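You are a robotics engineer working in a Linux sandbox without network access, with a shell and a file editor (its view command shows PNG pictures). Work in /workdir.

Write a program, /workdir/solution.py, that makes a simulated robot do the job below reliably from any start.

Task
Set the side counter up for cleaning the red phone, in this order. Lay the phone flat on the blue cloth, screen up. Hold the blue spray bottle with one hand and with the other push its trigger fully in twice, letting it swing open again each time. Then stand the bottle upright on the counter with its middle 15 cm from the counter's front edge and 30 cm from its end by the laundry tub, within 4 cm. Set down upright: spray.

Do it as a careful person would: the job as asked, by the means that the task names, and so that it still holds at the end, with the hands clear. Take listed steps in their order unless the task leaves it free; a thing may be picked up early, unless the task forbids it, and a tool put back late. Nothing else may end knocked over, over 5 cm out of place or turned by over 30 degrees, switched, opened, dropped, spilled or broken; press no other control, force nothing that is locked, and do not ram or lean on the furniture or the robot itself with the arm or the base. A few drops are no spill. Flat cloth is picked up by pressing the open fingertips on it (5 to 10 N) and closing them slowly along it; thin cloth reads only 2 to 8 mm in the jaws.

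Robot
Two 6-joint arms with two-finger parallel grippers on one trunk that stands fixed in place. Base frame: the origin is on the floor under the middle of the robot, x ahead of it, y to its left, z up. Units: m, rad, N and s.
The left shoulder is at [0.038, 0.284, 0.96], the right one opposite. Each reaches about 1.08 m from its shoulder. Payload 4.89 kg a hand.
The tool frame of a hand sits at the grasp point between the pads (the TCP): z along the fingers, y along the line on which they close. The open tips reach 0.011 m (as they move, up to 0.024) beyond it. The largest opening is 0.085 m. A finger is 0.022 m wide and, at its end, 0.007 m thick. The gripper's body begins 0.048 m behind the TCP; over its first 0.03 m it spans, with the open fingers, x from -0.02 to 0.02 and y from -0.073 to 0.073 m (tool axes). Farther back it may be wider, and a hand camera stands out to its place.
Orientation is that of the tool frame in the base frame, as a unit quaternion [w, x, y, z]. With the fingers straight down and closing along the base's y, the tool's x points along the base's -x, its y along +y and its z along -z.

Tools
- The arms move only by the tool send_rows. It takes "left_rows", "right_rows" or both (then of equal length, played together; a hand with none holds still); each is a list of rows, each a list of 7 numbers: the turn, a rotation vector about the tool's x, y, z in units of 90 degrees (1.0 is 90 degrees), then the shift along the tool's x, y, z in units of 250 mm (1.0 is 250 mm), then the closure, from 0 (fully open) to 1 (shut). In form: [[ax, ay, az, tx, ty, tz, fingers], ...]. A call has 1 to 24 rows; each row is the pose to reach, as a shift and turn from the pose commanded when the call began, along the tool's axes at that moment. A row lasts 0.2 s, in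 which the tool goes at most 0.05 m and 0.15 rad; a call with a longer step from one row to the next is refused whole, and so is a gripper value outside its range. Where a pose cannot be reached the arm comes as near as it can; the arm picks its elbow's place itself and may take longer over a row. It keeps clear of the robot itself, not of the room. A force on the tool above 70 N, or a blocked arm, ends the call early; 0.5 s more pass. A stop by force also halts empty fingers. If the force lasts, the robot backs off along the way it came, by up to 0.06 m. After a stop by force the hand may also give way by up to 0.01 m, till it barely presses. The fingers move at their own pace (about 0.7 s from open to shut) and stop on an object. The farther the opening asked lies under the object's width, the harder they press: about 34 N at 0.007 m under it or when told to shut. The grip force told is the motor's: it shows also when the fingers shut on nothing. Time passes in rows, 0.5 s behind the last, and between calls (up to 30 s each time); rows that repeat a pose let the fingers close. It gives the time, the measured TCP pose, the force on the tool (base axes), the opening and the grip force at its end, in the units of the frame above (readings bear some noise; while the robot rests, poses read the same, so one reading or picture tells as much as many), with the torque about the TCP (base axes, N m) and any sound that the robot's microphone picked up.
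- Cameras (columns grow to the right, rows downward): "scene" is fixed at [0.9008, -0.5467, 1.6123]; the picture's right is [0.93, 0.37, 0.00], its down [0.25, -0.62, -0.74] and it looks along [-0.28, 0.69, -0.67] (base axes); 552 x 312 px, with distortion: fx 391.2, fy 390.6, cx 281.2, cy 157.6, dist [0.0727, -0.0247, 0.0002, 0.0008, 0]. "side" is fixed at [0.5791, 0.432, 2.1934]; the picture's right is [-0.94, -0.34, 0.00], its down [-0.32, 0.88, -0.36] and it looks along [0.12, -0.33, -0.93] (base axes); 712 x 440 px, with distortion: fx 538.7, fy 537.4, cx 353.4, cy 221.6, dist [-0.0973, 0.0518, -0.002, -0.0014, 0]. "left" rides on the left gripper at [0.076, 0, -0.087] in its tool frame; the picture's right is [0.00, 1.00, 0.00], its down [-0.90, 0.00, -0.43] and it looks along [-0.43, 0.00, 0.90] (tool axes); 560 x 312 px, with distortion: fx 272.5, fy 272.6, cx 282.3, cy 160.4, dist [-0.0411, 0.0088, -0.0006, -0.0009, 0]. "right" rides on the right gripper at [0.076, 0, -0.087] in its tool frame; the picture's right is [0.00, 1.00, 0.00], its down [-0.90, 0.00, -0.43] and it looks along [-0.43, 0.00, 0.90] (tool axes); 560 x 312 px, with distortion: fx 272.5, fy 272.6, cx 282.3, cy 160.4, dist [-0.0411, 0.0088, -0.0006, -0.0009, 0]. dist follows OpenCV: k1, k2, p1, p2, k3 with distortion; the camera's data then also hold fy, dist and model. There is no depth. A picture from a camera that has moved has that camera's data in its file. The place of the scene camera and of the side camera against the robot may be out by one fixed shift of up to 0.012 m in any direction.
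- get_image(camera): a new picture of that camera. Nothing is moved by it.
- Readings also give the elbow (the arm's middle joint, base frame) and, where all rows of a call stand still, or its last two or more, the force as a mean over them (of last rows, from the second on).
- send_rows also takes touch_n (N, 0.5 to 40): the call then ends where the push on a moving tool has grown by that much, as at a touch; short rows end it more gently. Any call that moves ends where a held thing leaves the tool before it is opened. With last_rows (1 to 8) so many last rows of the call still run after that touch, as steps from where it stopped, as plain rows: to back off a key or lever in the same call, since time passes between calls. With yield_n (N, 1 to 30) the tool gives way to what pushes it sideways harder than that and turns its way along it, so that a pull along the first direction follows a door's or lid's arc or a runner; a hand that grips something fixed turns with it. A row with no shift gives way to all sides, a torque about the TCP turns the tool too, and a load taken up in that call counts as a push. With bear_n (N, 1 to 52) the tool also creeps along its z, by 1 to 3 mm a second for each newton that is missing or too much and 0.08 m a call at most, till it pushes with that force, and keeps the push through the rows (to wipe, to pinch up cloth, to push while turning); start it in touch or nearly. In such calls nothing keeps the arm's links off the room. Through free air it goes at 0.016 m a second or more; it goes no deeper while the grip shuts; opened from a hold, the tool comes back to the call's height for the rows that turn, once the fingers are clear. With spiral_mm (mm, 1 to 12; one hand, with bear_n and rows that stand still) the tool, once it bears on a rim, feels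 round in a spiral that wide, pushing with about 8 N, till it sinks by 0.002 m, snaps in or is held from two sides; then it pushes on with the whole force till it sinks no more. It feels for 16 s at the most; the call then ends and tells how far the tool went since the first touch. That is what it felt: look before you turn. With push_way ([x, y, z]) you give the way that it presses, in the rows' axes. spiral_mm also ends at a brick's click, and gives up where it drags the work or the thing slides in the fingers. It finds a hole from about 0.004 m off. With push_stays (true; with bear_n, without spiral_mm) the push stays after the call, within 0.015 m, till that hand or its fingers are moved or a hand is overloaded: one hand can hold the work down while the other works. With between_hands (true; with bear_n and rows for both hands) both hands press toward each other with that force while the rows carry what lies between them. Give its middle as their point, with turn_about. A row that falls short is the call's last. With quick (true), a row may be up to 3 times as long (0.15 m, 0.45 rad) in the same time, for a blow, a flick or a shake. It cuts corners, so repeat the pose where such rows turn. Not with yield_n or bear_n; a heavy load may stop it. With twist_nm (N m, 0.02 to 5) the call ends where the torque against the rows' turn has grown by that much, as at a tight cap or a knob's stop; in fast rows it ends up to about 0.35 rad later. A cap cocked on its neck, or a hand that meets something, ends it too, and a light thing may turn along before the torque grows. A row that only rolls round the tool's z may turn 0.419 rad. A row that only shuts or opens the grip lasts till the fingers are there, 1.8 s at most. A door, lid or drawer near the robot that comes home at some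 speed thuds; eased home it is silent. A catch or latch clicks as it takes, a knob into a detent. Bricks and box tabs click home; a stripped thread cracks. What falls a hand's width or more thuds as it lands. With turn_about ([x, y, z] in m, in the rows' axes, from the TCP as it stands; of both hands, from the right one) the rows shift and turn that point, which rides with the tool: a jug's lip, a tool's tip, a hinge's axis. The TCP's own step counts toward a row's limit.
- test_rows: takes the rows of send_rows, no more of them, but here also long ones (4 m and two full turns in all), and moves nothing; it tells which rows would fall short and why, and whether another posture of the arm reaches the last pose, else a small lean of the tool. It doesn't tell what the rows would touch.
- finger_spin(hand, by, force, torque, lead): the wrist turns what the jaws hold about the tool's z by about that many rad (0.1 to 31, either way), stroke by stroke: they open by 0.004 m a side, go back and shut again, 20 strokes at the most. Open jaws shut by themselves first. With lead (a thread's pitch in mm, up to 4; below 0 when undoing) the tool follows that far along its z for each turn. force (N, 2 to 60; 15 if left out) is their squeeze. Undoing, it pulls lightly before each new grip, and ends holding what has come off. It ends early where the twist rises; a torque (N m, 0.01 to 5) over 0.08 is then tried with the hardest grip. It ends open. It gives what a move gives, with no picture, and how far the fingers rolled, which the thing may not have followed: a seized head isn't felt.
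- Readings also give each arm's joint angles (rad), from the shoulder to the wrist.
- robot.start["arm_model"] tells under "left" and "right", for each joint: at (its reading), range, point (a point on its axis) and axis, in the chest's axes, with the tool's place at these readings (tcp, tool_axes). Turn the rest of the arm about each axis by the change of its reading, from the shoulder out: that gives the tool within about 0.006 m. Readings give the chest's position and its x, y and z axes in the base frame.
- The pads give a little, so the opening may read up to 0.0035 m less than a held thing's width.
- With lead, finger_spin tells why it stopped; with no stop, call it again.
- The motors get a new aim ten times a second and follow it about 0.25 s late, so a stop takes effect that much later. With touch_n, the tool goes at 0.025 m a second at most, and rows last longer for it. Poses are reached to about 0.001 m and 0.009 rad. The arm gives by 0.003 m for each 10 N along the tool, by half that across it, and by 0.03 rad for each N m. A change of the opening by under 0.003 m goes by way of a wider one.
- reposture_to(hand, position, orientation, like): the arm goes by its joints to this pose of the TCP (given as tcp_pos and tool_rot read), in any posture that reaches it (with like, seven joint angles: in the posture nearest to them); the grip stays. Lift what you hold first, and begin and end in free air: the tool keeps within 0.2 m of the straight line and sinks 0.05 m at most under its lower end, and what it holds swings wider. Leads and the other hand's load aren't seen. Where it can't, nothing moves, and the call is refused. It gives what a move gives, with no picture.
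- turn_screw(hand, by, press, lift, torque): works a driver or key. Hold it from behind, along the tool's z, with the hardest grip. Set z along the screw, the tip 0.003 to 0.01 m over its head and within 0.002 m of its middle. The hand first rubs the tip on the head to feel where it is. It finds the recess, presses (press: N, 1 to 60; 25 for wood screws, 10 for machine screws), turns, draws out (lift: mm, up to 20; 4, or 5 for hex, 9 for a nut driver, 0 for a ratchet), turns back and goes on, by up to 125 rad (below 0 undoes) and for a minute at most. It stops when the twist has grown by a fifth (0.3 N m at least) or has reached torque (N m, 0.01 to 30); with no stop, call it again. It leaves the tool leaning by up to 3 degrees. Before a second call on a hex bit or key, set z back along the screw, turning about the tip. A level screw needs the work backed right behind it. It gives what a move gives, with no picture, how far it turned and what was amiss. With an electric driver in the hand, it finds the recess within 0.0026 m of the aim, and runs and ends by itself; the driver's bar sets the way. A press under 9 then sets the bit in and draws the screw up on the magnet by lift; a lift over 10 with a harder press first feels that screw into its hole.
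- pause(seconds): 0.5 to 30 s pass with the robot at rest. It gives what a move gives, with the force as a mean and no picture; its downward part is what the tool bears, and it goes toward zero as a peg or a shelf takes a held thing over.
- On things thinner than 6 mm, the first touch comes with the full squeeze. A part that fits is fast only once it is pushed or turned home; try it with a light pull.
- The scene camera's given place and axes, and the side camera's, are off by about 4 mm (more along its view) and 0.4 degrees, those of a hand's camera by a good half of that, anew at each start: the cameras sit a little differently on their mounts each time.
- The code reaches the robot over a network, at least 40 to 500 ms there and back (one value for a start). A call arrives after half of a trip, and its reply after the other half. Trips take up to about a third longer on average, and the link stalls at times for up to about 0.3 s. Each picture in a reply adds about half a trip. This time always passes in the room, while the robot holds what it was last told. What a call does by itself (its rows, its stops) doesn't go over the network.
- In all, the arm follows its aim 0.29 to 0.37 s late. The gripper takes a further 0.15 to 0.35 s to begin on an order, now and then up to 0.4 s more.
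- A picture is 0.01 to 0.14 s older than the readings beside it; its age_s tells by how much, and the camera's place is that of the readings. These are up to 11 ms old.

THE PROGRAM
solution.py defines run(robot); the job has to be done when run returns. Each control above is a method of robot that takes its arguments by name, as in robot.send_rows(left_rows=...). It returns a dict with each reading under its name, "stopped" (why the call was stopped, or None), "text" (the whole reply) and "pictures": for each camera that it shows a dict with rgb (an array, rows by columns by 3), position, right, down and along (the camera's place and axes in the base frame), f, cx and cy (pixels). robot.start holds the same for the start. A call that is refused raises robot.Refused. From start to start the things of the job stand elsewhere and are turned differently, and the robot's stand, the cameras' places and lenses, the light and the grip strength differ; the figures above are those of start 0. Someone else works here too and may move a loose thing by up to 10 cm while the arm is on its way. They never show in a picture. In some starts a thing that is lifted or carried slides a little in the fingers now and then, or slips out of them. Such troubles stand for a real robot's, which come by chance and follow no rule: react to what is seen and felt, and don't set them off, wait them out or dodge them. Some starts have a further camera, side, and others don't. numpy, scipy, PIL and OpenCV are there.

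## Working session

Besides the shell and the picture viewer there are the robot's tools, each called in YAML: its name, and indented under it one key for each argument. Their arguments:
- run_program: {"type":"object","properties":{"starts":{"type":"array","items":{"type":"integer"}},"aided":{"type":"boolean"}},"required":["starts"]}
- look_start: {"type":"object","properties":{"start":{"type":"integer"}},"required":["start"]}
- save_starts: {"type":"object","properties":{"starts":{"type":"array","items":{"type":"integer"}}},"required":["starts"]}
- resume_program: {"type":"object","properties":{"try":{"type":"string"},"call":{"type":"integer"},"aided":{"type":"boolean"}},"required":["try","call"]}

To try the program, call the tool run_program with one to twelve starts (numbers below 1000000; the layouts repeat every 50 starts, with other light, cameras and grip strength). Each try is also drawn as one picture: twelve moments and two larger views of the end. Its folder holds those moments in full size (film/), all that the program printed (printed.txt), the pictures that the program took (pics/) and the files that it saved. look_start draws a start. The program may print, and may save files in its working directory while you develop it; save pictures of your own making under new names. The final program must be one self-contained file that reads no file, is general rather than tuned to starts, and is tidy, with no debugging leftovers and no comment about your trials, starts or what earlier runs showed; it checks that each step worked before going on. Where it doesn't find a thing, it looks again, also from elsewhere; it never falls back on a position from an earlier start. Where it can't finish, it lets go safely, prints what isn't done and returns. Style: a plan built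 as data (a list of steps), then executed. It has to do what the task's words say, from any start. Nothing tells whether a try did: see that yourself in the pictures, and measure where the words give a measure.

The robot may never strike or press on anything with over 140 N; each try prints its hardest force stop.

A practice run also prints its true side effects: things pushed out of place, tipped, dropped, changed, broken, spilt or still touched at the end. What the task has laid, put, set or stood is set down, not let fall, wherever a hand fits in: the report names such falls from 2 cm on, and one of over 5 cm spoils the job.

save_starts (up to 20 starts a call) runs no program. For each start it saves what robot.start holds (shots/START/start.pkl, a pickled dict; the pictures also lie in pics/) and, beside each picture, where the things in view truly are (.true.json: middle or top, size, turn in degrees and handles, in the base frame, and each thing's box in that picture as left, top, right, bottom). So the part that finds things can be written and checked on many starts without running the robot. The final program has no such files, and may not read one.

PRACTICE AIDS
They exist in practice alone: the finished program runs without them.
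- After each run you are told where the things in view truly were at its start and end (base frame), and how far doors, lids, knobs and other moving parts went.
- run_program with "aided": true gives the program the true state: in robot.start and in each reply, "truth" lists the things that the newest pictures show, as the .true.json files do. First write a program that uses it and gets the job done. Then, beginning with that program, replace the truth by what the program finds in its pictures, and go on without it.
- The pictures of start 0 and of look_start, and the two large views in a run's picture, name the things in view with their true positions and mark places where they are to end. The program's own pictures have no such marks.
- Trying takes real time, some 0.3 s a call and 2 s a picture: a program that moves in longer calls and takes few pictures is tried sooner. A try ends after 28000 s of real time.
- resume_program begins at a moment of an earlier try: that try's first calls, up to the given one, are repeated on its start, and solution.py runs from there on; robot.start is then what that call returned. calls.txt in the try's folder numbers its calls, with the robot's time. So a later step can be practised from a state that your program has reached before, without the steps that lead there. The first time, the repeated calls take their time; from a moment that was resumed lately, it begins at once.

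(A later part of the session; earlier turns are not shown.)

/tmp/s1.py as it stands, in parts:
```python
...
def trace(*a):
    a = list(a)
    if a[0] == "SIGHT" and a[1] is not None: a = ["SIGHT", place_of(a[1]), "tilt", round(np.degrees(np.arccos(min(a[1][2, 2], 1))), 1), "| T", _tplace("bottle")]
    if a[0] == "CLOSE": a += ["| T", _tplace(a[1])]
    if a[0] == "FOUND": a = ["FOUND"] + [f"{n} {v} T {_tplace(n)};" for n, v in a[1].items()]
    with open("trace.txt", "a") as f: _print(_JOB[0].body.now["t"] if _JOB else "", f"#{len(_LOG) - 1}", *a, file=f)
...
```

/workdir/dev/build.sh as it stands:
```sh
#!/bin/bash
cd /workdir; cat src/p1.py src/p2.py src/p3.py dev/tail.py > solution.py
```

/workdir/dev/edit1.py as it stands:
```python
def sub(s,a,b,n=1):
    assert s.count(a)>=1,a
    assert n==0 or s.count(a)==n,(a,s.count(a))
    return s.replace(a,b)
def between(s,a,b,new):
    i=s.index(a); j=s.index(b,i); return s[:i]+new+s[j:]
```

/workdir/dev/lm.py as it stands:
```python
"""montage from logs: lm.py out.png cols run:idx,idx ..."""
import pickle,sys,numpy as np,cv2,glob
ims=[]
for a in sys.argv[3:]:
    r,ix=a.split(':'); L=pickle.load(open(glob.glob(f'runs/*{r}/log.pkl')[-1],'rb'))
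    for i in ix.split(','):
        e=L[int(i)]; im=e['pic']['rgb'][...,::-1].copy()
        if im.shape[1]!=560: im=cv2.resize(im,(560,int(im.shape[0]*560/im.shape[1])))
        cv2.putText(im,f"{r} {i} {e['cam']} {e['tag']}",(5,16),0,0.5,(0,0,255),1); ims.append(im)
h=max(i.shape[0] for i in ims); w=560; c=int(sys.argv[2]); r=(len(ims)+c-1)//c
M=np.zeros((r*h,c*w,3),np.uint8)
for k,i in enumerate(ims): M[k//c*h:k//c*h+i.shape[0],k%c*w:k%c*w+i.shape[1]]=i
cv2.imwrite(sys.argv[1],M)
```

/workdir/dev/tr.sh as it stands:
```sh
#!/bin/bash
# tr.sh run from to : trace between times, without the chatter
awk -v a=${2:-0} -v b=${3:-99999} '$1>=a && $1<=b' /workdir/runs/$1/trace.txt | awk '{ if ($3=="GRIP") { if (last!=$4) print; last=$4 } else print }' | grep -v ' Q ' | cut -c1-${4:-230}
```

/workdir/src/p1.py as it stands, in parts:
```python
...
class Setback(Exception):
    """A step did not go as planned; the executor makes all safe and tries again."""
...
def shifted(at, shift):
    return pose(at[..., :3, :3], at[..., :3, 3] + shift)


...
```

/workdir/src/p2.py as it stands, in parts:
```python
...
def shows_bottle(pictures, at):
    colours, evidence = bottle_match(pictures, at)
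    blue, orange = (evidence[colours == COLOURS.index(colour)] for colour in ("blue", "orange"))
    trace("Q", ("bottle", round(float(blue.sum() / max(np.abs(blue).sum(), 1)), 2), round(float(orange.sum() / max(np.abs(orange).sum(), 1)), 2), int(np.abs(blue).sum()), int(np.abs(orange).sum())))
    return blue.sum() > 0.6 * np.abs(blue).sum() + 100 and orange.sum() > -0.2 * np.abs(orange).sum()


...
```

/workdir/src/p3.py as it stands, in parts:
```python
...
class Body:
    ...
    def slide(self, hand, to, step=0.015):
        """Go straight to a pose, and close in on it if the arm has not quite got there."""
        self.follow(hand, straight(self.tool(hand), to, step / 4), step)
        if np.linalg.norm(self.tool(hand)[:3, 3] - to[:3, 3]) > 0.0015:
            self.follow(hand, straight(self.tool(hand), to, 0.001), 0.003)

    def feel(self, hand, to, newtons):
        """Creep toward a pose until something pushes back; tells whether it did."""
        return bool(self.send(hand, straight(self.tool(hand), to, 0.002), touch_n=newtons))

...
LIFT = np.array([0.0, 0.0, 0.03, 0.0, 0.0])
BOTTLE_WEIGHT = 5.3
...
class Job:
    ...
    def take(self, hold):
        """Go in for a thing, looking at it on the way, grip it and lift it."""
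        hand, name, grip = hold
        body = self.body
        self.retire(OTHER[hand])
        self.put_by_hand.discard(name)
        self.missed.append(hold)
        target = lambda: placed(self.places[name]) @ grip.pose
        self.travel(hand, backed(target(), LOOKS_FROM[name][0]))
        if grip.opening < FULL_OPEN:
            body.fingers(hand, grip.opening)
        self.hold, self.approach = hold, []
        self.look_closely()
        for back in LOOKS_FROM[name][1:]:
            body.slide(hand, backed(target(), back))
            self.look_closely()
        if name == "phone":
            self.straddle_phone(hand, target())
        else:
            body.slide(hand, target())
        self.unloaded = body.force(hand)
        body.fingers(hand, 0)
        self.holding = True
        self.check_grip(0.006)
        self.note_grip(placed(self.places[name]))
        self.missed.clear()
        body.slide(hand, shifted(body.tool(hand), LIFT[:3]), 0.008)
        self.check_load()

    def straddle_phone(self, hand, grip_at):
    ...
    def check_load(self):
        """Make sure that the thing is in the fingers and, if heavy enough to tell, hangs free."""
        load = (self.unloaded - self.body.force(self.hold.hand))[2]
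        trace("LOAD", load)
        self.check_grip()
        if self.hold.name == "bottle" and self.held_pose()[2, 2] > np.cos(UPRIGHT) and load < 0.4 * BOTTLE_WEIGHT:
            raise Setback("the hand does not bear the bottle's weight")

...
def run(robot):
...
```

View /workdir/dev/m1.png

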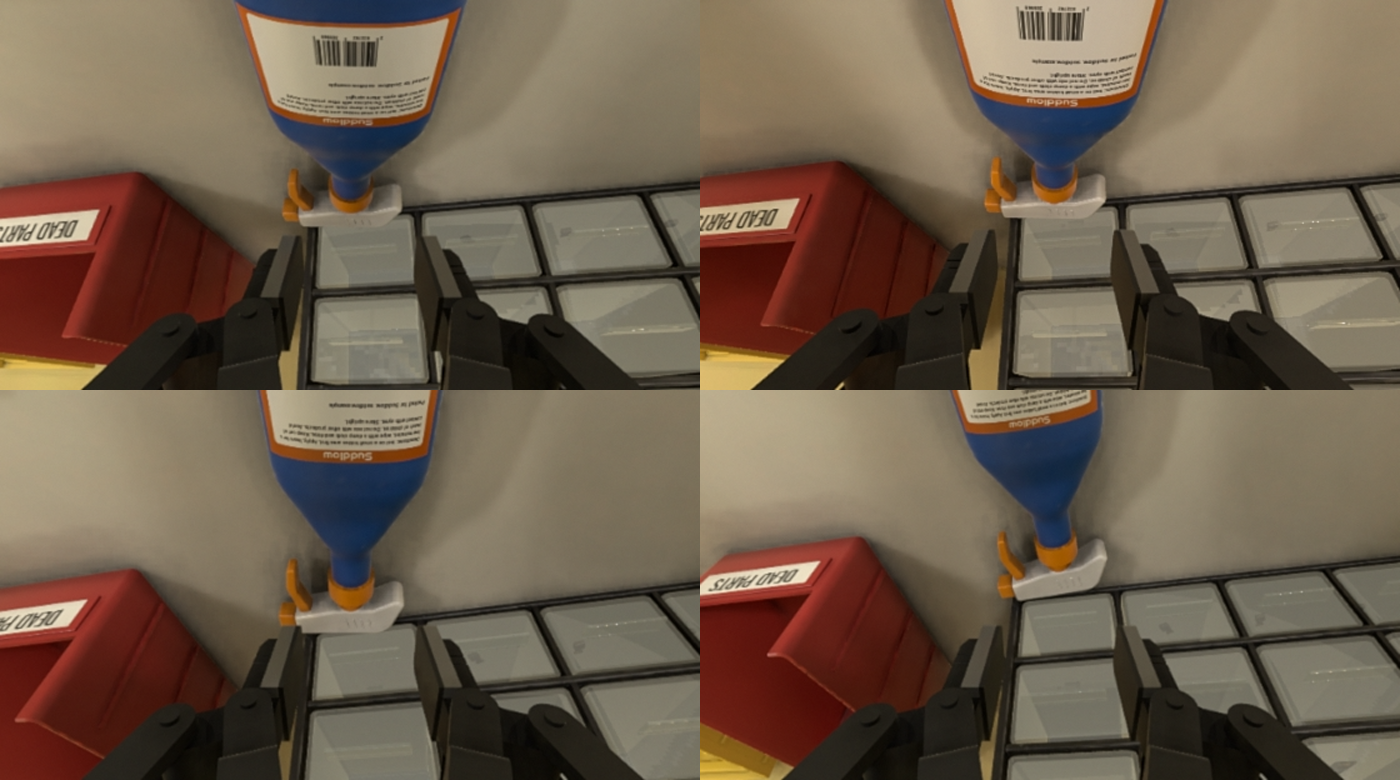

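```bash
cd /workdir && export OMP_NUM_THREADS=1 OPENBLAS_NUM_THREADS=1 && python - <<'EOF'
import sys; sys.path.insert(0,'dev')
from edit1 import *
s=open('src/p2.py').read()
s=sub(s,"blue.sum() > 0.6 * np.abs(blue).sum() + 100","blue.sum() > 0.45 * np.abs(blue).sum() + 60")
open('src/p2.py','w').write(s)
s=open('src/p3.py').read()
s=sub(s,'''        body.slide(hand, shifted(body.tool(hand), LIFT[:3]), 0.008)
        self.check_load()
''','''        self.lift()

    def lift(self):
        """Raise what is held off the counter; far back on it, also draw the bottle away from the cabinet's pulls."""
        hand, name, _ = self.hold
        tool = self.body.tool(hand)
        away = np.clip((np.linalg.inv(self.counter) @ tool)[0, 3] - 0.3, 0, 0.02) * (name == "bottle")
        if self.body.feel(hand, shifted(tool, LIFT[:3] - away * self.counter[:3, 0]), 3 * BOTTLE_WEIGHT):
            raise Setback(f"the {name} does not come free")
        self.check_load()
''')
open('src/p3.py','w').write(s)
EOF
dev/build.sh; timeout 560 python dev/fake.py rand 0 60
```

```text
0 0 26s ph [0.73 0.1  1.07] bo [ 0.65 -0.04  0.92  0.  ] r:bottle33 p40 h0 r:phone73 p84 h-0 r:bottle33 p40 h0 | pr0.32 pr0.36 pr0.38 pr0.42 pr0.51 pr0.52 br0.89 pr0.32 br0.5 
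1 1 63s ph [0.9  0.1  1.59] bo [ 0.83 -0.07  0.24  0.  ] r:bottle33 p30 h0 l:phone73 p66 h180 r:bottle33 p40 h0 | pl1.06 pl1.06 pl1.09 pl1.09 pl1.38 pl1.38 br2.73 pl1.06 br0.58 
2 2 7s ph [0.72 0.11 0.63] bo [0.92 0.   1.44 0.  ] r:phone73 p84 h-0 r:bottle33 p40 h0 | pr0.29 br1.84 
3 3 7s ph [ 0.67  0.04 -2.55] bo [ 0.92  0.13 -0.42 -0.  ] r:phone73 p90 h-180 l:bottle33 p40 h0 | pr0.23 bl0.3 
4 4 15s ph [0.7  0.21 1.04] bo [ 0.89  0.31 -2.3   0.  ] r:phone73 p78 h-0 l:bottle24 p50 h180 l:bottle33 p50 h0 | pr0.51 bl1.27 bl0.36 
5 5 75s ph [ 0.89  0.22 -2.8 ] bo [ 0.82  0.02 -0.73 -0.  ] l:bottle33 p40 h0 l:phone73 p78 h180 l:bottle33 p30 h0 | pl0.72 pl0.98 pl1.0 pl1.1 pl1.33 pl1.35 bl2.47 pl0.72 bl0.45 
6 6 18s ph [ 0.64  0.27 -2.84] bo [ 0.93  0.2  -1.84  0.  ] r:phone73 p66 h180 l:bottle28 p35 h90 l:bottle33 p50 h-0 | pr1.19 bl5.58 bl0.29 
7 7 17s ph [ 0.83  0.25 -1.26] bo [0.91 0.   2.35 0.  ] l:phone73 p78 h180 l:bottle24 p35 h180 r:bottle33 p40 h0 | pl1.06 bl1.12 br0.3 
8 8 8s ph [ 0.7   0.03 -1.53] bo [0.92 0.07 0.57 0.  ] r:phone73 p90 h180 r:bottle33 p30 h0 | pr0.21 br0.32 
9 9 17s ph [0.91 0.06 1.36] bo [0.85 0.2  2.61 0.  ] r:phone73 p54 h-0 l:bottle24 p50 h180 r:bottle33 p30 h0 | pr1.87 bl1.12 br0.12 
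10 10 15s ph [ 0.69  0.05 -1.5 ] bo [ 0.94  0.14 -2.2   0.  ] r:phone73 p90 h180 r:bottle24 p20 h180 l:bottle33 p50 h-0 | pr0.23 br1.72 bl0.37 
11 11 17s ph [ 0.68  0.08 -2.21] bo [ 0.85 -0.12  2.69  0.  ] r:phone73 p90 h180 l:bottle24 p35 h180 r:bottle33 p40 h0 | pr0.47 bl1.18 br0.3 
12 12 53s ph [ 0.72  0.26 -0.94] bo [ 0.71 -0.02 -1.69  0.  ] l:bottle33 p40 h0 l:phone73 p78 h180 l:bottle33 p30 h-0 | pl1.08 pl1.12 pl1.27 pl1.27 pl1.27 pl1.33 bl1.77 pl1.08 bl0.52 
13 13 17s ph [ 0.91  0.24 -2.66] bo [0.92 0.01 2.8  0.  ] l:phone73 p78 h180 l:bottle24 p35 h180 r:bottle33 p40 h0 | pl0.77 bl1.23 br0.3 
14 14 7s ph [0.9  0.13 0.89] bo [0.89 0.28 0.3  0.  ] l:phone73 p60 h0 l:bottle33 p40 h0 | pl1.21 bl0.43 
15 15 5s ph [0.86 0.08 1.77] bo [0.8  0.27 2.16 0.  ] r:phone73 p48 h-0 l:bottle33 p90 h-0 | pr2.84 bl1.64 
16 16 22s ph [0.82 0.1  0.76] bo [ 0.67  0.04 -3.01  0.  ] l:bottle24 p80 h180 r:phone73 p72 h-0 r:bottle33 p30 h0 | pr0.59 pl0.65 pl0.69 pl0.71 pl0.72 pr0.73 bl2.24 pr0.59 br0.27 
17 17 6s ph [ 0.77  0.16 -1.54] bo [ 0.9  -0.07  0.65  0.  ] l:phone73 p78 h-0 r:bottle33 p30 h-0 | pl0.56 br0.35 
18 18 55s ph [ 0.84  0.1  -1.17] bo [ 0.81 -0.09  1.48  0.  ] r:bottle33 p40 h0 l:phone73 p72 h0 r:bottle33 p40 h-0 | pl0.75 pl0.84 pl0.94 pl1.13 pl1.35 pl1.37 br1.41 pl0.75 br0.49 
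19 19 21s ph [0.88 0.09 2.69] bo [ 0.75  0.2  -0.4  -0.  ] l:bottle33 p50 h-0 l:phone73 p78 h180 l:bottle33 p50 h0 | pl0.96 pl0.96 pl1.93 pl2.03 pl2.32 pr2.42 bl2.15 pl0.96 bl0.54 
0 20 9s ph [0.67 0.28 0.88] bo [ 0.88  0.08 -1.44 -0.  ] r:phone73 p72 h0 l:bottle33 p40 h-0 | pr0.81 bl0.45 
1 21 20s ph [0.88 0.16 0.82] bo [ 0.89 -0.05  3.02  0.  ] l:phone73 p72 h-0 l:bottle24 p35 h180 r:bottle33 p40 h-0 | pl0.8 bl1.24 br0.3 
2 22 21s ph [ 0.75  0.08 -0.26] bo [0.67 0.2  3.06 0.  ] r:phone73 p84 h-0 l:bottle24 p80 h180 r:bottle33 p30 h-0 | pr0.47 bl1.04 br0.16 
3 23 23s ph [0.86 0.17 0.96] bo [ 0.68 -0.04  2.22  0.  ] r:bottle33 p60 h0 l:phone73 p78 h0 r:bottle33 p30 h0 | pl0.78 pl0.81 pl0.83 pl0.83 pl0.95 pl0.95 br2.96 pl0.78 br0.35 
4 24 7s ph [0.91 0.05 1.33] bo [ 0.9   0.26 -0.57 -0.  ] r:phone73 p54 h-0 l:bottle33 p40 h0 | pr1.7 bl0.27 
5 25 35s ph [0.95 0.21 1.68] bo [0.68 0.   2.62 0.  ]  |  ['lay the phone on the cloth: no way to bring the phone to the cloth', 'Not done: lay the phone on the cloth; hold the bottle; push the trigger fully in twice; stand the bottle in its place']
6 26 9s ph [0.79 0.04 1.97] bo [0.66 0.18 0.3  0.  ] r:phone73 p78 h-0 r:bottle33 p30 h0 | pr0.71 br0.22 
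7 27 25s ph [0.86 0.07 2.71] bo [0.68 0.04 1.82 0.  ] r:bottle33 p40 h-0 r:phone73 p60 h-180 r:bottle33 p30 h0 | pl0.42 pl0.53 pl0.73 pl0.76 pl1.08 pr1.3 br2.14 pr1.3 br0.27 
8 28 5s ph [ 0.9   0.24 -2.83] bo [ 0.91 -0.07 -1.07 -0.  ] l:phone73 p78 h180 l:bottle33 p30 h0 | pl0.75 bl0.46 
9 29 57s ph [ 0.66  0.13 -2.33] bo [ 0.82  0.02 -3.01  0.  ] r:bottle24 p35 h180 r:phone73 p90 h180 l:bottle33 p50 h-0 | pr0.31 pr0.33 pr0.42 pr0.46 pr0.55 pl0.68 br2.42 pr0.31 bl0.32 
10 30 5s ph [0.92 0.09 0.7 ] bo [0.81 0.2  1.53 0.  ] r:phone73 p60 h0 r:bottle33 p30 h0 | pr2.14 br0.38 
11 31 7s ph [0.65 0.18 0.85] bo [0.95 0.06 0.6  0.  ] r:phone73 p84 h0 r:bottle33 p20 h-0 | pr0.45 br0.38 
12 32 54s ph [ 0.83  0.25 -0.56] bo [ 0.78  0.12 -2.18  0.  ] r:bottle24 p20 h180 l:phone73 p78 h-180 l:bottle33 p60 h-0 | pl1.02 pl1.04 pl1.09 pl1.18 pl1.27 pl1.38 br4.56 pl2.04 bl0.6 
13 33 5s ph [0.78 0.15 0.56] bo [ 0.96  0.01 -0.88 -0.  ] r:phone73 p72 h0 l:bottle33 p30 h-0 | pr0.6 bl1.19 
14 34 11s ph [0.88 0.08 2.58] bo [ 0.94  0.33 -2.41  0.  ] l:phone73 p78 h180 l:bottle24 p50 h180 l:bottle33 p50 h-0 | pl0.39 bl1.39 bl0.36 
15 35 14s ph [ 0.74  0.11 -2.53] bo [ 0.97  0.26 -3.14  0.  ] r:phone73 p78 h-180 l:bottle24 p50 h180 r:bottle33 p30 h0 | pr0.41 bl1.36 br0.12 
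16 36 7s ph [0.7  0.09 1.15] bo [0.95 0.06 0.07 0.  ] r:phone73 p90 h0 l:bottle33 p30 h0 | pr0.3 bl0.41 
17 37 62s ph [ 0.86  0.18 -1.14] bo [ 0.66  0.17 -0.31 -0.  ] r:bottle33 p40 h-0 l:phone73 p78 h-0 r:bottle33 p40 h-0 | pl0.53 pl0.59 pl0.68 pl0.69 pl0.77 pl0.86 br1.7 pl0.53 br0.5 
18 38 11s ph [ 0.79 -0.    2.72] bo [ 0.89  0.1  -2.89  0.  ] r:phone73 p72 h180 r:bottle24 p35 h180 l:bottle33 p50 h0 | pr0.65 br1.25 bl0.28 
19 39 17s ph [0.8  0.09 0.5 ] bo [ 0.69 -0.02  1.83  0.  ] r:bottle33 p40 h-0 r:phone73 p78 h-0 r:bottle33 p40 h-0 | pr0.49 pr0.56 pr0.76 pr0.8 pl0.84 pl0.91 br1.16 pr0.49 br0.49 
0 40 11s ph [0.87 0.18 1.2 ] bo [ 0.97 -0.06  2.65  0.  ] l:phone73 p78 h-180 l:bottle24 p35 h180 r:bottle33 p40 h-0 | pl0.89 bl1.78 br0.3 
1 41 73s ph [0.94 0.21 2.19] bo [ 0.68  0.22 -0.94 -0.  ] l:bottle33 p30 h0 l:phone73 p72 h180 l:bottle33 p20 h-0 | pl1.11 pl1.24 pl1.33 pl1.49 pl1.75 pl2.18 bl4.33 pl1.11 bl0.61 
2 42 97s ph [ 0.88  0.26 -0.81] bo [0.68 0.13 2.68 0.  ] l:bottle24 p35 h180 r:bottle33 p40 h0 l:phone73 p84 h0 r:bottle33 p40 h0 | pl0.46 pl0.52 pl0.58 pl0.62 pl0.75 pl0.85 bl3.95 pl0.46 pl0.52 pl0.58 pl0.62 pl0.75 pl0.85 br1.62 pl0.46 br0.54 
3 43 7s ph [ 0.84 -0.02  0.55] bo [ 0.65  0.22 -1.73  0.  ] r:phone73 p78 h-0 l:bottle33 p60 h0 | pr0.32 bl0.43 
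4 44 6s ph [ 0.68  0.1  -2.12] bo [0.78 0.32 2.24 0.  ] r:phone73 pnan h180 l:bottle33 p90 h0 | pr0.23 bl1.45 
5 45 9s ph [ 0.84 -0.02  1.27] bo [ 0.66 -0.04 -2.86  0.  ] r:phone73 p66 h0 l:bottle33 pnan h-0 | pr0.78 bl1.43 
6 46 8s ph [ 0.92 -0.01  2.73] bo [ 0.74  0.14 -2.61  0.  ] r:phone73 p60 h180 l:bottle33 p90 h-0 | pr1.54 bl1.09 /workdir/dev/fake.py:67: RuntimeWarning: invalid value encountered in arcsin
  s.hold=(h,n,np.linalg.inv(T)@s.P[n]); w=ww; z=s.hold[2][2,:3]; s.picks.append(f'{h[0]}:{n}{ww*1000:.0f} p{np.degrees(np.arcsin(-T[2,2])):.0f} h{np.degrees(np.arctan2(z[1],z[0])):.0f}'); break
```

run_program:
  starts: [0,3,4,5,13,15]
  aided: true

```text
start 0: the program ran to its end; ended at 356 s after 201 calls; force stops 0; side effects: none; picture: runs/011_start0/film.png
truly, at the start (base frame, m): red phone middle [0.929, 0.218, 0.9], turned -160.0 degrees; screen cloth middle [0.722, -0.166, 0.897]; alcohol spray middle [0.743, -0.049, 1.008], turned -160.0 degrees; alcohol spray trigger middle [0.772, -0.039, 1.076], turned to -0.0 degrees (shut 0.0, open 20.0); side counter top [0.78, 0.13, 0.896], turned 0.0 degrees
truly, at the end (base frame, m): red phone middle [0.719, -0.165, 0.901], turned -159.0 degrees; screen cloth middle [0.722, -0.166, 0.896]; alcohol spray middle [0.751, 0.206, 1.008], turned -120.0 degrees; alcohol spray trigger middle [0.766, 0.233, 1.076], turned to -0.0 degrees (shut 0.0, open 20.0); side counter top [0.78, 0.13, 0.896], turned 0.0 degrees
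truly, parts that move: alcohol spray trigger turns from 0 (shut) to 20 (open) degrees: -0 at the start, -0 to 20 on the way, -0 at the end; top right parts cabinet drawer slides from 0 (shut) to 125 (open) mm: 0 at the start, 0 to 0 on the way, 0 at the end; top stock unit drawer slides from 0 (shut) to 475 (open) mm: 0 at the start, 0 to 0 on the way, 0 at the end; second right parts cabinet drawer slides from 0 (shut) to 125 (open) mm: 0 at the start, 0 to 0 on the way, 0 at the end; third right parts cabinet drawer slides from 0 (shut) to 125 (open) mm: 0 at the start, 0 to 0 on the way, 0 at the end; top third parts cabinet drawer slides from 0 (shut) to 125 (open) mm: 0 at the start, 0 to 0 on the way, 0 at the end; second third parts cabinet drawer slides from 0 (shut) to 125 (open) mm: 0 at the start, 0 to 0 on the way, 0 at the end; third third parts cabinet drawer slides from 0 (shut) to 125 (open) mm: 0 at the start, 0 to 0 on the way, 0 at the end
The job is done.

start 3: the program ran to its end; ended at 485 s after 261 calls; force stops 0; side effects: none; picture: runs/011_start3/film.png
truly, at the start (base frame, m): red phone middle [0.817, 0.191, 0.9], turned -136.0 degrees; screen cloth middle [0.722, -0.166, 0.897]; alcohol spray middle [0.729, -0.032, 1.008], turned 66.0 degrees; alcohol spray trigger middle [0.716, -0.06, 1.076], turned to -0.0 degrees (shut 0.0, open 20.0); side counter top [0.78, 0.13, 0.896], turned 0.0 degrees; measuring jug middle [0.825, 0.42, 0.968], turned 90.0 degrees; antistatic brush middle [0.7, -0.42, 0.903], turned 20.0 degrees
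truly, at the end (base frame, m): red phone middle [0.719, -0.165, 0.901], turned -129.0 degrees; screen cloth middle [0.722, -0.166, 0.896]; alcohol spray middle [0.755, 0.211, 1.008], turned 149.0 degrees; alcohol spray trigger middle [0.781, 0.195, 1.076], turned to -0.0 degrees (shut 0.0, open 20.0); side counter top [0.78, 0.13, 0.896], turned 0.0 degrees
truly, parts that move: alcohol spray trigger turns from 0 (shut) to 20 (open) degrees: -0 at the start, -0 to 20 on the way, -0 at the end; top third parts cabinet drawer slides from 0 (shut) to 125 (open) mm: 0 at the start, 0 to 0 on the way, 0 at the end; second third parts cabinet drawer slides from 0 (shut) to 125 (open) mm: 0 at the start, 0 to 0 on the way, 0 at the end; top second parts cabinet drawer slides from 0 (shut) to 125 (open) mm: 0 at the start, 0 to 0 on the way, 0 at the end; top right parts cabinet drawer slides from 0 (shut) to 125 (open) mm: 0 at the start, 0 to 0 on the way, 0 at the end; second second parts cabinet drawer slides from 0 (shut) to 125 (open) mm: 0 at the start, 0 to 0 on the way, 0 at the end; second right parts cabinet drawer slides from 0 (shut) to 125 (open) mm: 0 at the start, 0 to 0 on the way, 0 at the end; third third parts cabinet drawer slides from 0 (shut) to 125 (open) mm: 0 at the start, 0 to 0 on the way, 0 at the end
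lay the phone on the cloth: stopped in row 7 (left hand): the held thing left the tool; the commanded pose is now the measured one
lay the phone on the cloth: stopped in row 7 (left hand): the held thing left the tool; the commanded pose is now the measured one
The job is done.

start 4: the program ran to its end; ended at 330 s after 195 calls; force stops 0; side effects: none; picture: runs/011_start4/film.png
truly, at the start (base frame, m): red phone middle [0.669, 0.092, 0.9], turned -20.0 degrees; screen cloth middle [0.722, -0.116, 0.897]; alcohol spray middle [0.909, 0.073, 1.008], turned -52.0 degrees; alcohol spray trigger middle [0.89, 0.097, 1.076], turned to -0.0 degrees (shut 0.0, open 20.0); side counter top [0.78, 0.18, 0.896], turned 0.0 degrees; measuring jug middle [0.72, 0.47, 0.968], turned 90.0 degrees
truly, at the end (base frame, m): red phone middle [0.725, -0.116, 0.901], turned -24.0 degrees; screen cloth middle [0.722, -0.116, 0.896]; alcohol spray middle [0.757, 0.258, 1.008], turned -103.0 degrees; alcohol spray trigger middle [0.764, 0.288, 1.076], turned to -0.0 degrees (shut 0.0, open 20.0); side counter top [0.78, 0.18, 0.896], turned 0.0 degrees
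truly, parts that move: alcohol spray trigger turns from 0 (shut) to 20 (open) degrees: -0 at the start, -0 to 20 on the way, -0 at the end; supply cupboard drawer slides from 0 (shut) to 475 (open) mm: 0 at the start, 0 to 0 on the way, 0 at the end; top stock unit drawer slides from 0 (shut) to 475 (open) mm: 0 at the start, 0 to 0 on the way, 0 at the end; third third parts cabinet drawer slides from 0 (shut) to 125 (open) mm: 0 at the start, 0 to 0 on the way, 0 at the end; third right parts cabinet drawer slides from 0 (shut) to 125 (open) mm: 0 at the start, 0 to 0 on the way, 0 at the end; bottom third parts cabinet drawer slides from 0 (shut) to 125 (open) mm: 0 at the start, 0 to 0 on the way, 0 at the end; second third parts cabinet drawer slides from 0 (shut) to 125 (open) mm: 0 at the start, 0 to 0 on the way, 0 at the end; bottom right parts cabinet drawer slides from 0 (shut) to 125 (open) mm: 0 at the start, 0 to 0 on the way, 0 at the end
The job is done.

start 5: the program ran to its end; ended at 415 s after 209 calls; force stops 0; side effects: none; picture: runs/011_start5/film.png
truly, at the start (base frame, m): red phone middle [0.886, 0.116, 0.9], turned 90.0 degrees; screen cloth middle [0.722, -0.166, 0.897]; alcohol spray middle [0.99, 0.012, 1.008], turned 90.0 degrees; alcohol spray trigger middle [0.99, -0.019, 1.076], turned to -0.0 degrees (shut 0.0, open 20.0); side counter top [0.78, 0.13, 0.896], turned 0.0 degrees
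truly, at the end (base frame, m): red phone middle [0.721, -0.166, 0.901], turned 81.0 degrees; screen cloth middle [0.722, -0.166, 0.897]; alcohol spray middle [0.755, 0.213, 1.008], turned 149.0 degrees; alcohol spray trigger middle [0.781, 0.197, 1.076], turned to -0.0 degrees (shut 0.0, open 20.0); side counter top [0.78, 0.13, 0.896], turned 0.0 degrees
truly, parts that move: alcohol spray trigger turns from 0 (shut) to 20 (open) degrees: -0 at the start, -0 to 20 on the way, -0 at the end; third third parts cabinet drawer slides from 0 (shut) to 125 (open) mm: 0 at the start, 0 to 0 on the way, 0 at the end; third second parts cabinet drawer slides from 0 (shut) to 125 (open) mm: 0 at the start, 0 to 0 on the way, 0 at the end; bottom third parts cabinet drawer slides from 0 (shut) to 125 (open) mm: 0 at the start, 0 to 0 on the way, 0 at the end; supply cupboard drawer slides from 0 (shut) to 475 (open) mm: 0 at the start, 0 to 0 on the way, 0 at the end; bottom second parts cabinet drawer slides from 0 (shut) to 125 (open) mm: 0 at the start, 0 to 0 on the way, 0 at the end; second third parts cabinet drawer slides from 0 (shut) to 125 (open) mm: 0 at the start, 0 to 0 on the way, 0 at the end; second second parts cabinet drawer slides from 0 (shut) to 125 (open) mm: 0 at the start, 0 to 0 on the way, 0 at the end
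The job is done.

start 13: the program ran to its end; ended at 424 s after 229 calls; force stops 0; side effects: none; picture: runs/011_start13/film.png
truly, at the start (base frame, m): red phone middle [0.795, 0.159, 0.9], turned -145.0 degrees; screen cloth middle [0.722, -0.166, 0.897]; alcohol spray middle [0.845, -0.05, 1.008], turned -65.0 degrees; alcohol spray trigger middle [0.833, -0.022, 1.076], turned to -0.0 degrees (shut 0.0, open 20.0); side counter top [0.78, 0.13, 0.896], turned 0.0 degrees; measuring jug middle [0.858, 0.42, 0.968], turned 90.0 degrees
truly, at the end (base frame, m): red phone middle [0.721, -0.167, 0.901], turned -144.0 degrees; screen cloth middle [0.722, -0.166, 0.896]; alcohol spray middle [0.755, 0.215, 1.008], turned -105.0 degrees; alcohol spray trigger middle [0.763, 0.245, 1.076], turned to -0.0 degrees (shut 0.0, open 20.0); side counter top [0.78, 0.13, 0.896], turned 0.0 degrees
truly, parts that move: alcohol spray trigger turns from 0 (shut) to 20 (open) degrees: -0 at the start, -0 to 20 on the way, -0 at the end; supply cupboard drawer slides from 0 (shut) to 475 (open) mm: 0 at the start, 0 to 0 on the way, 0 at the end; third second parts cabinet drawer slides from 0 (shut) to 125 (open) mm: 0 at the start, 0 to 0 on the way, 0 at the end; bottom second parts cabinet drawer slides from 0 (shut) to 125 (open) mm: 0 at the start, 0 to 0 on the way, 0 at the end; second second parts cabinet drawer slides from 0 (shut) to 125 (open) mm: 0 at the start, 0 to 0 on the way, 0 at the end; third left parts cabinet drawer slides from 0 (shut) to 125 (open) mm: 0 at the start, 0 to 0 on the way, 0 at the end; third third parts cabinet drawer slides from 0 (shut) to 125 (open) mm: 0 at the start, 0 to 0 on the way, 0 at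 the end; bottom left parts cabinet drawer slides from 0 (shut) to 125 (open) mm: 0 at the start, 0 to 0 on the way, 0 at the end
lay the phone on the cloth: no clear way to carry the phone
The job is done.

start 15: the program ran to its end; ended at 345 s after 189 calls; force stops 0; side effects: none; picture: runs/011_start15/film.png
truly, at the start (base frame, m): red phone middle [0.681, 0.154, 0.9], turned 22.0 degrees; screen cloth middle [0.722, -0.166, 0.897]; alcohol spray middle [0.645, -0.042, 1.008], turned 158.0 degrees; alcohol spray trigger middle [0.673, -0.053, 1.076], turned to -0.0 degrees (shut 0.0, open 20.0); side counter top [0.78, 0.13, 0.896], turned 0.0 degrees; measuring jug middle [0.734, 0.42, 0.968], turned 90.0 degrees
truly, at the end (base frame, m): red phone middle [0.717, -0.166, 0.901], turned 21.0 degrees; screen cloth middle [0.722, -0.166, 0.896]; alcohol spray middle [0.754, 0.206, 1.008], turned 132.0 degrees; alcohol spray trigger middle [0.775, 0.183, 1.076], turned to -0.0 degrees (shut 0.0, open 20.0); side counter top [0.78, 0.13, 0.896], turned 0.0 degrees
truly, parts that move: alcohol spray trigger turns from 0 (shut) to 20 (open) degrees: -0 at the start, -0 to 20 on the way, -0 at the end; top stock unit drawer slides from 0 (shut) to 475 (open) mm: 0 at the start, 0 to 0 on the way, 0 at the end; top right parts cabinet drawer slides from 0 (shut) to 125 (open) mm: 0 at the start, 0 to 0 on the way, 0 at the end; second right parts cabinet drawer slides from 0 (shut) to 125 (open) mm: 0 at the start, 0 to 0 on the way, 0 at the end; top third parts cabinet drawer slides from 0 (shut) to 125 (open) mm: 0 at the start, 0 to 0 on the way, 0 at the end; second third parts cabinet drawer slides from 0 (shut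) to 125 (open) mm: 0 at the start, 0 to 0 on the way, 0 at the end; third right parts cabinet drawer slides from 0 (shut) to 125 (open) mm: 0 at the start, 0 to 0 on the way, 0 at the end; third third parts cabinet drawer slides from 0 (shut) to 125 (open) mm: 0 at the start, 0 to 0 on the way, 0 at the end
The job is done.
```

```bash
cd /workdir && cat > dev/sm.sh <<'EOF'
#!/bin/bash
# sm.sh run... : short summary
for r in "$@"; do echo == $r; grep -E "STEP (lay|hold|stand)|CHOSE|PRINT|TRIGGER|DOWN|LOAD" /workdir/runs/$r/trace.txt | awk '{ if ($3=="STEP") printf "\n%s %s %s:", $1,$2,$4; else if ($3=="CHOSE") printf " %s/%s/%s", substr($4,1,1),substr($5,1,1),$6; else if ($3=="DOWN") printf " D%s%.0f", substr($4,1,1), $5*1000; else if ($3=="LOAD") printf " L%.1f",$4; else if ($3=="TRIGGER") printf " T%s",$4; else printf " [%s]", substr($0,1,130) } END {print ""}'; done
EOF
chmod +x dev/sm.sh; dev/sm.sh 011_start{0,3,4,5,13,15}; dev/tr.sh 011_start13 0 130 200
```

```text
== 011_start0

13.1 #5 lay: p/l/0.95 p/l/1.02 p/l/1.49 p/l/1.68 p/l/1.71 p/l/1.79 b/r/2.28 L5.1 L5.9 DT-4
95.8 #16 lay: p/l/0.97 L1.4 L0.5 DT1
177.6 #26 hold: b/r/0.39 L6.1 L5.6 L6.0 T20.0 L5.2 T20.0
318.1 #37 stand: L5.7 DT1 [355.9 #43 PRINT The job is done.]
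== 011_start3

14.0 #5 lay: p/l/0.51 p/l/0.6 p/l/0.68 p/l/0.82 p/l/0.87 p/l/0.93 b/l/1.51 L6.8 L5.6 DT-1
113.5 #16 lay: p/l/0.52 L1.9 [148.2 #20 PRINT lay the phone on the cloth: stopped in row 7 (left hand): the held thing left the tool; the commanded pose is now ]
171.6 #26 lay: p/l/0.47 L1.6 [207.0 #30 PRINT lay the phone on the cloth: stopped in row 7 (left hand): the held thing left the tool; the commanded pose is now ]
229.5 #36 lay: p/l/0.45 L-0.1 L0.7 DT1
304.3 #46 hold: b/l/0.46 L5.3 L4.8 L4.9 T20.0 L4.3 T20.0
447.6 #57 stand: L5.7 DT30 [484.1 #63 PRINT The job is done.]
== 011_start4

12.6 #5 lay: p/r/0.23 L3.0 L2.1 DT1
81.3 #15 hold: b/l/1.11 L5.7 L5.7 DT-0
159.1 #26 hold: b/r/0.21 L5.0 L3.9 L5.4 T20.0 L5.7 T20.0
292.7 #37 stand: L5.2 DT0 [329.7 #43 PRINT The job is done.]
== 011_start5

16.1 #5 lay: p/l/0.54 L1.0 L1.9 DT1
111.2 #15 hold: b/l/5.12 L5.8 L6.2 DT-0
206.6 #26 hold: b/l/0.43 L5.7 L5.6 L5.2 T20.0 L6.3 T20.0
370.4 #37 stand: L6.4 DT-1 [414.0 #43 PRINT The job is done.]
== 011_start13

13.8 #5 lay: p/l/0.47 L0.0 [48.8 #9 PRINT lay the phone on the cloth: no clear way to carry the phone] DT-0
84.2 #15 lay: p/l/0.47 L1.6 L1.5 DT5
168.0 #25 hold: b/l/1.01 L5.4 L5.6 DT1
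238.4 #36 hold: b/r/0.29 L4.7 L5.1 L5.9 T20.0 L4.8 T20.0
383.3 #47 stand: L5.4 DT3 [423.1 #53 PRINT The job is done.]
== 011_start15

13.0 #5 lay: p/r/0.41 p/r/0.41 p/r/0.45 p/r/0.45 p/r/0.47 p/r/0.47 b/l/0.82 L4.9 L5.2 DT-2
112.6 #16 lay: p/r/0.4 L2.9 L1.3 DT1
184.7 #26 hold: b/l/0.32 L4.5 L4.9 L5.3 T20.0 L4.5 T20.0
307.8 #37 stand: L5.2 DT1 [344.4 #43 PRINT The job is done.]
0.0 #-1 STEP look the counter over, hands clear
13.8 #5 FOUND bottle [ 0.848 -0.058  0.897  1.964  0.   ] T [ 0.849 -0.059  0.896  2.007  0.   ]; phone [ 0.792  0.159  0.896 -0.969  0.   ] T [ 0.795  0.159  0.896 -0.96   0.   ]; cloth [ 0.721 -0.16
13.8 #5 STEP lay the phone on the cloth
13.8 #5 CHOSE phone left 0.47
28.6 #6 CLOSE phone [ 0.795  0.161  0.896 -0.969  0.   ] | T [ 0.795  0.159  0.896 -0.96   0.   ]
30.6 #7 CLOSE phone [ 0.795  0.161  0.896 -0.969  0.   ] | T [ 0.795  0.159  0.896 -0.96   0.   ]
32.6 #8 CLOSE phone [ 0.795  0.161  0.896 -0.969  0.   ] | T [ 0.795  0.159  0.896 -0.96   0.   ]
37.1 #8 TOUCH 0.8956658171994597
38.4 #9 CLOSE phone [ 0.795  0.16   0.896 -0.969  0.   ] | T [ 0.795  0.159  0.896 -0.96   0.   ]
43.0 #9 GRIP 0.0729
48.8 #9 LOAD 0.0
48.8 #9 PRINT lay the phone on the cloth: no clear way to carry the phone
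63.6 #9 DOWN True -9.798274969941012e-05 stopped in row 19 (left hand): the force on the tool changed by as much as was asked; the commanded pose now lies on the row's line, as far along as the tool g
67.0 #11 FOUND bottle [ 0.846 -0.059  0.898  1.924  0.   ] T [ 0.849 -0.059  0.896  2.007  0.   ]; phone [ 0.795  0.159  0.896 -0.956  0.   ] T [ 0.796  0.159  0.896 -0.96   0.   ]; cloth [ 0.721 -0.1
67.0 #11 STEP look the counter over, hands clear
84.2 #15 FOUND bottle [ 0.848 -0.058  0.897  1.966  0.   ] T [ 0.849 -0.059  0.896  2.007  0.   ]; phone [ 0.794  0.159  0.896 -0.956  0.   ] T [ 0.796  0.159  0.896 -0.96   0.   ]; cloth [ 0.722 -0.1
84.2 #15 STEP lay the phone on the cloth
84.2 #15 CHOSE phone left 0.47
96.3 #16 CLOSE phone [ 0.795  0.16   0.896 -0.956  0.   ] | T [ 0.796  0.159  0.896 -0.96   0.   ]
98.4 #17 CLOSE phone [ 0.795  0.16   0.896 -0.956  0.   ] | T [ 0.796  0.159  0.896 -0.96   0.   ]
100.5 #18 CLOSE phone [ 0.795  0.16   0.896 -0.956  0.   ] | T [ 0.796  0.159  0.896 -0.96   0.   ]
105.0 #18 TOUCH 0.8959272858322698
106.2 #19 CLOSE phone [ 0.795  0.16   0.896 -0.956  0.   ] | T [ 0.796  0.159  0.896 -0.96   0.   ]
110.6 #19 GRIP 0.0727
116.4 #19 LOAD 1.6
```

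View /workdir/runs/011_start3/film.png

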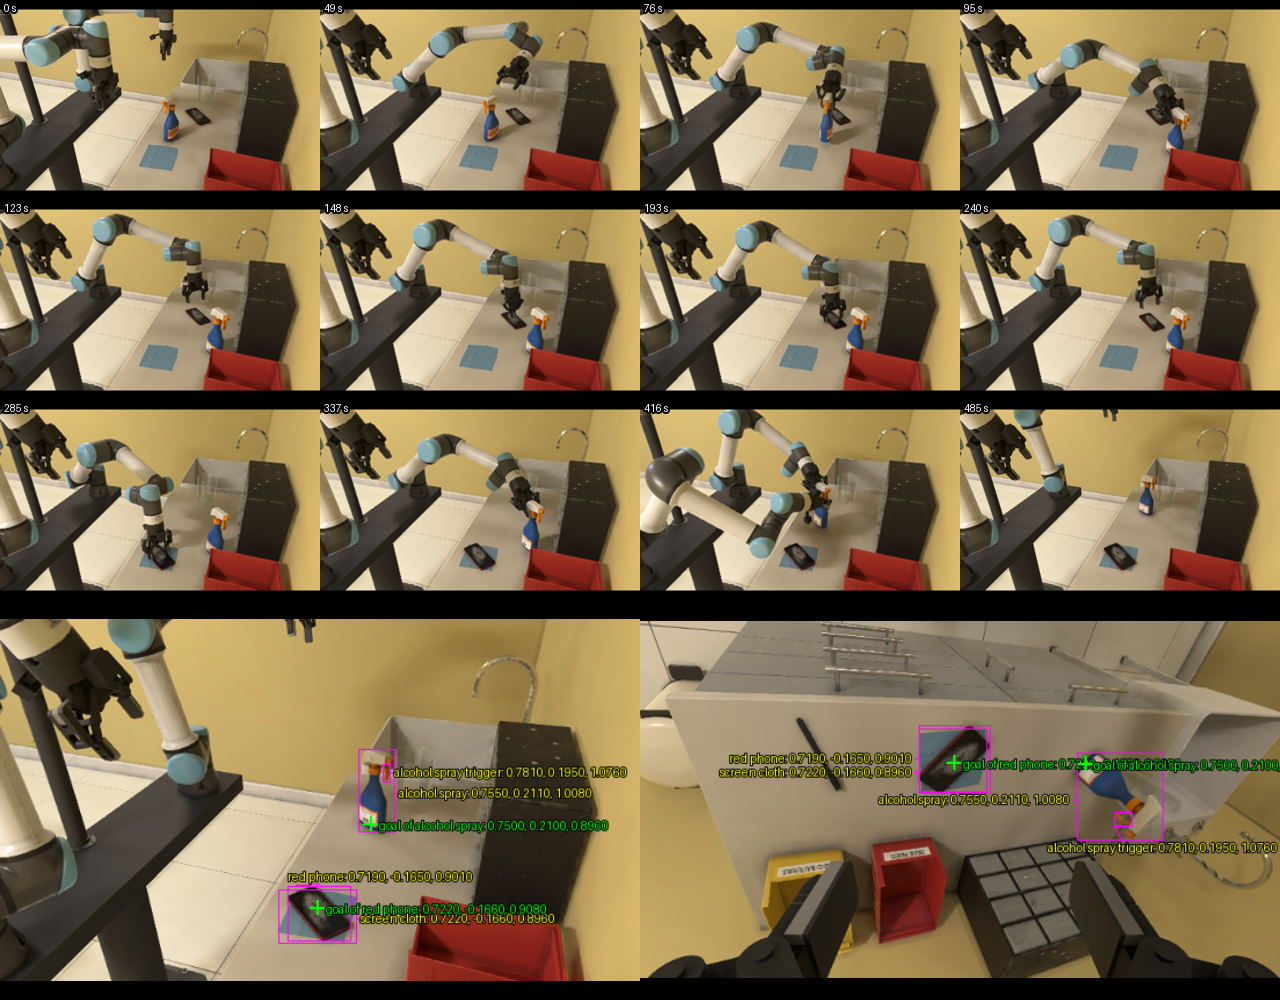

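```bash
cd /workdir && grep -E "^4[4-9][0-9]\." runs/011_start3/trace.txt | cut -c1-260; tail -32 runs/011_start3/calls.txt | head -22; python dev/lm.py dev/m1.png 2 011_start3:58,59
```

```text
447.6 #57 STEP stand the bottle in its place
450.3 #57 GRIP 0.0327
453.4 #57 GRIP 0.0327
456.6 #57 GRIP 0.0327
458.3 #57 LOAD 5.7
458.3 #57 GRIP 0.0327
458.3 #59 Q ('bottle', 0.97, 0.93, 14817, 8124)
458.3 #59 SIGHT [ 0.759  0.209  0.926 -0.492  0.02 ] tilt 4.9 | T [ 0.745  0.214  0.925 -0.559 -0.   ]
464.8 #59 DOWN True 0.03025162785185531 stopped in row 4 (left hand): the force on the tool changed by as much as was asked; the commanded pose now lies on the row's line, as far along as the tool got
470.4 #59 STEP look the counter over, hands clear
484.1 #63 Q ('bottle', 0.84, 0.79, 3169, 2024)
484.1 #63 Q ('bottle', 0.87, 0.74, 3253, 2108)
484.1 #63 Q ('phone', 0.85, 0.86)
484.1 #63 Q ('cloth', 0.73, 0.61)
484.1 #63 FOUND bottle [ 0.746  0.215  0.897 -0.509  0.   ] T [ 0.747  0.216  0.896 -0.541 -0.   ]; phone [ 0.716 -0.163  0.896 -0.681  0.   ] T [ 0.719 -0.165  0.897 -0.681  0.   ]; cloth [ 0.718 -0.165  0.896 -1.466  0.   ] T [ 0.722 -0.166  0.896];
484.1 #63 PRINT The job is done.
230 430.6 s send_rows
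231 432.0 s pause
232 433.1 s send_rows
233 434.4 s pause
234 434.6 s get_image
235 437.0 s send_rows
236 438.5 s send_rows
237 438.7 s get_image
238 442.0 s send_rows
239 445.7 s send_rows
240 447.6 s send_rows
241 450.3 s send_rows
242 453.4 s send_rows
243 456.6 s send_rows
244 458.3 s pause
245 458.6 s get_image
246 459.1 s get_image
247 461.6 s send_rows
248 463.3 s pause
249 464.8 s send_rows
250 466.6 s send_rows
251 469.3 s send_rows
```

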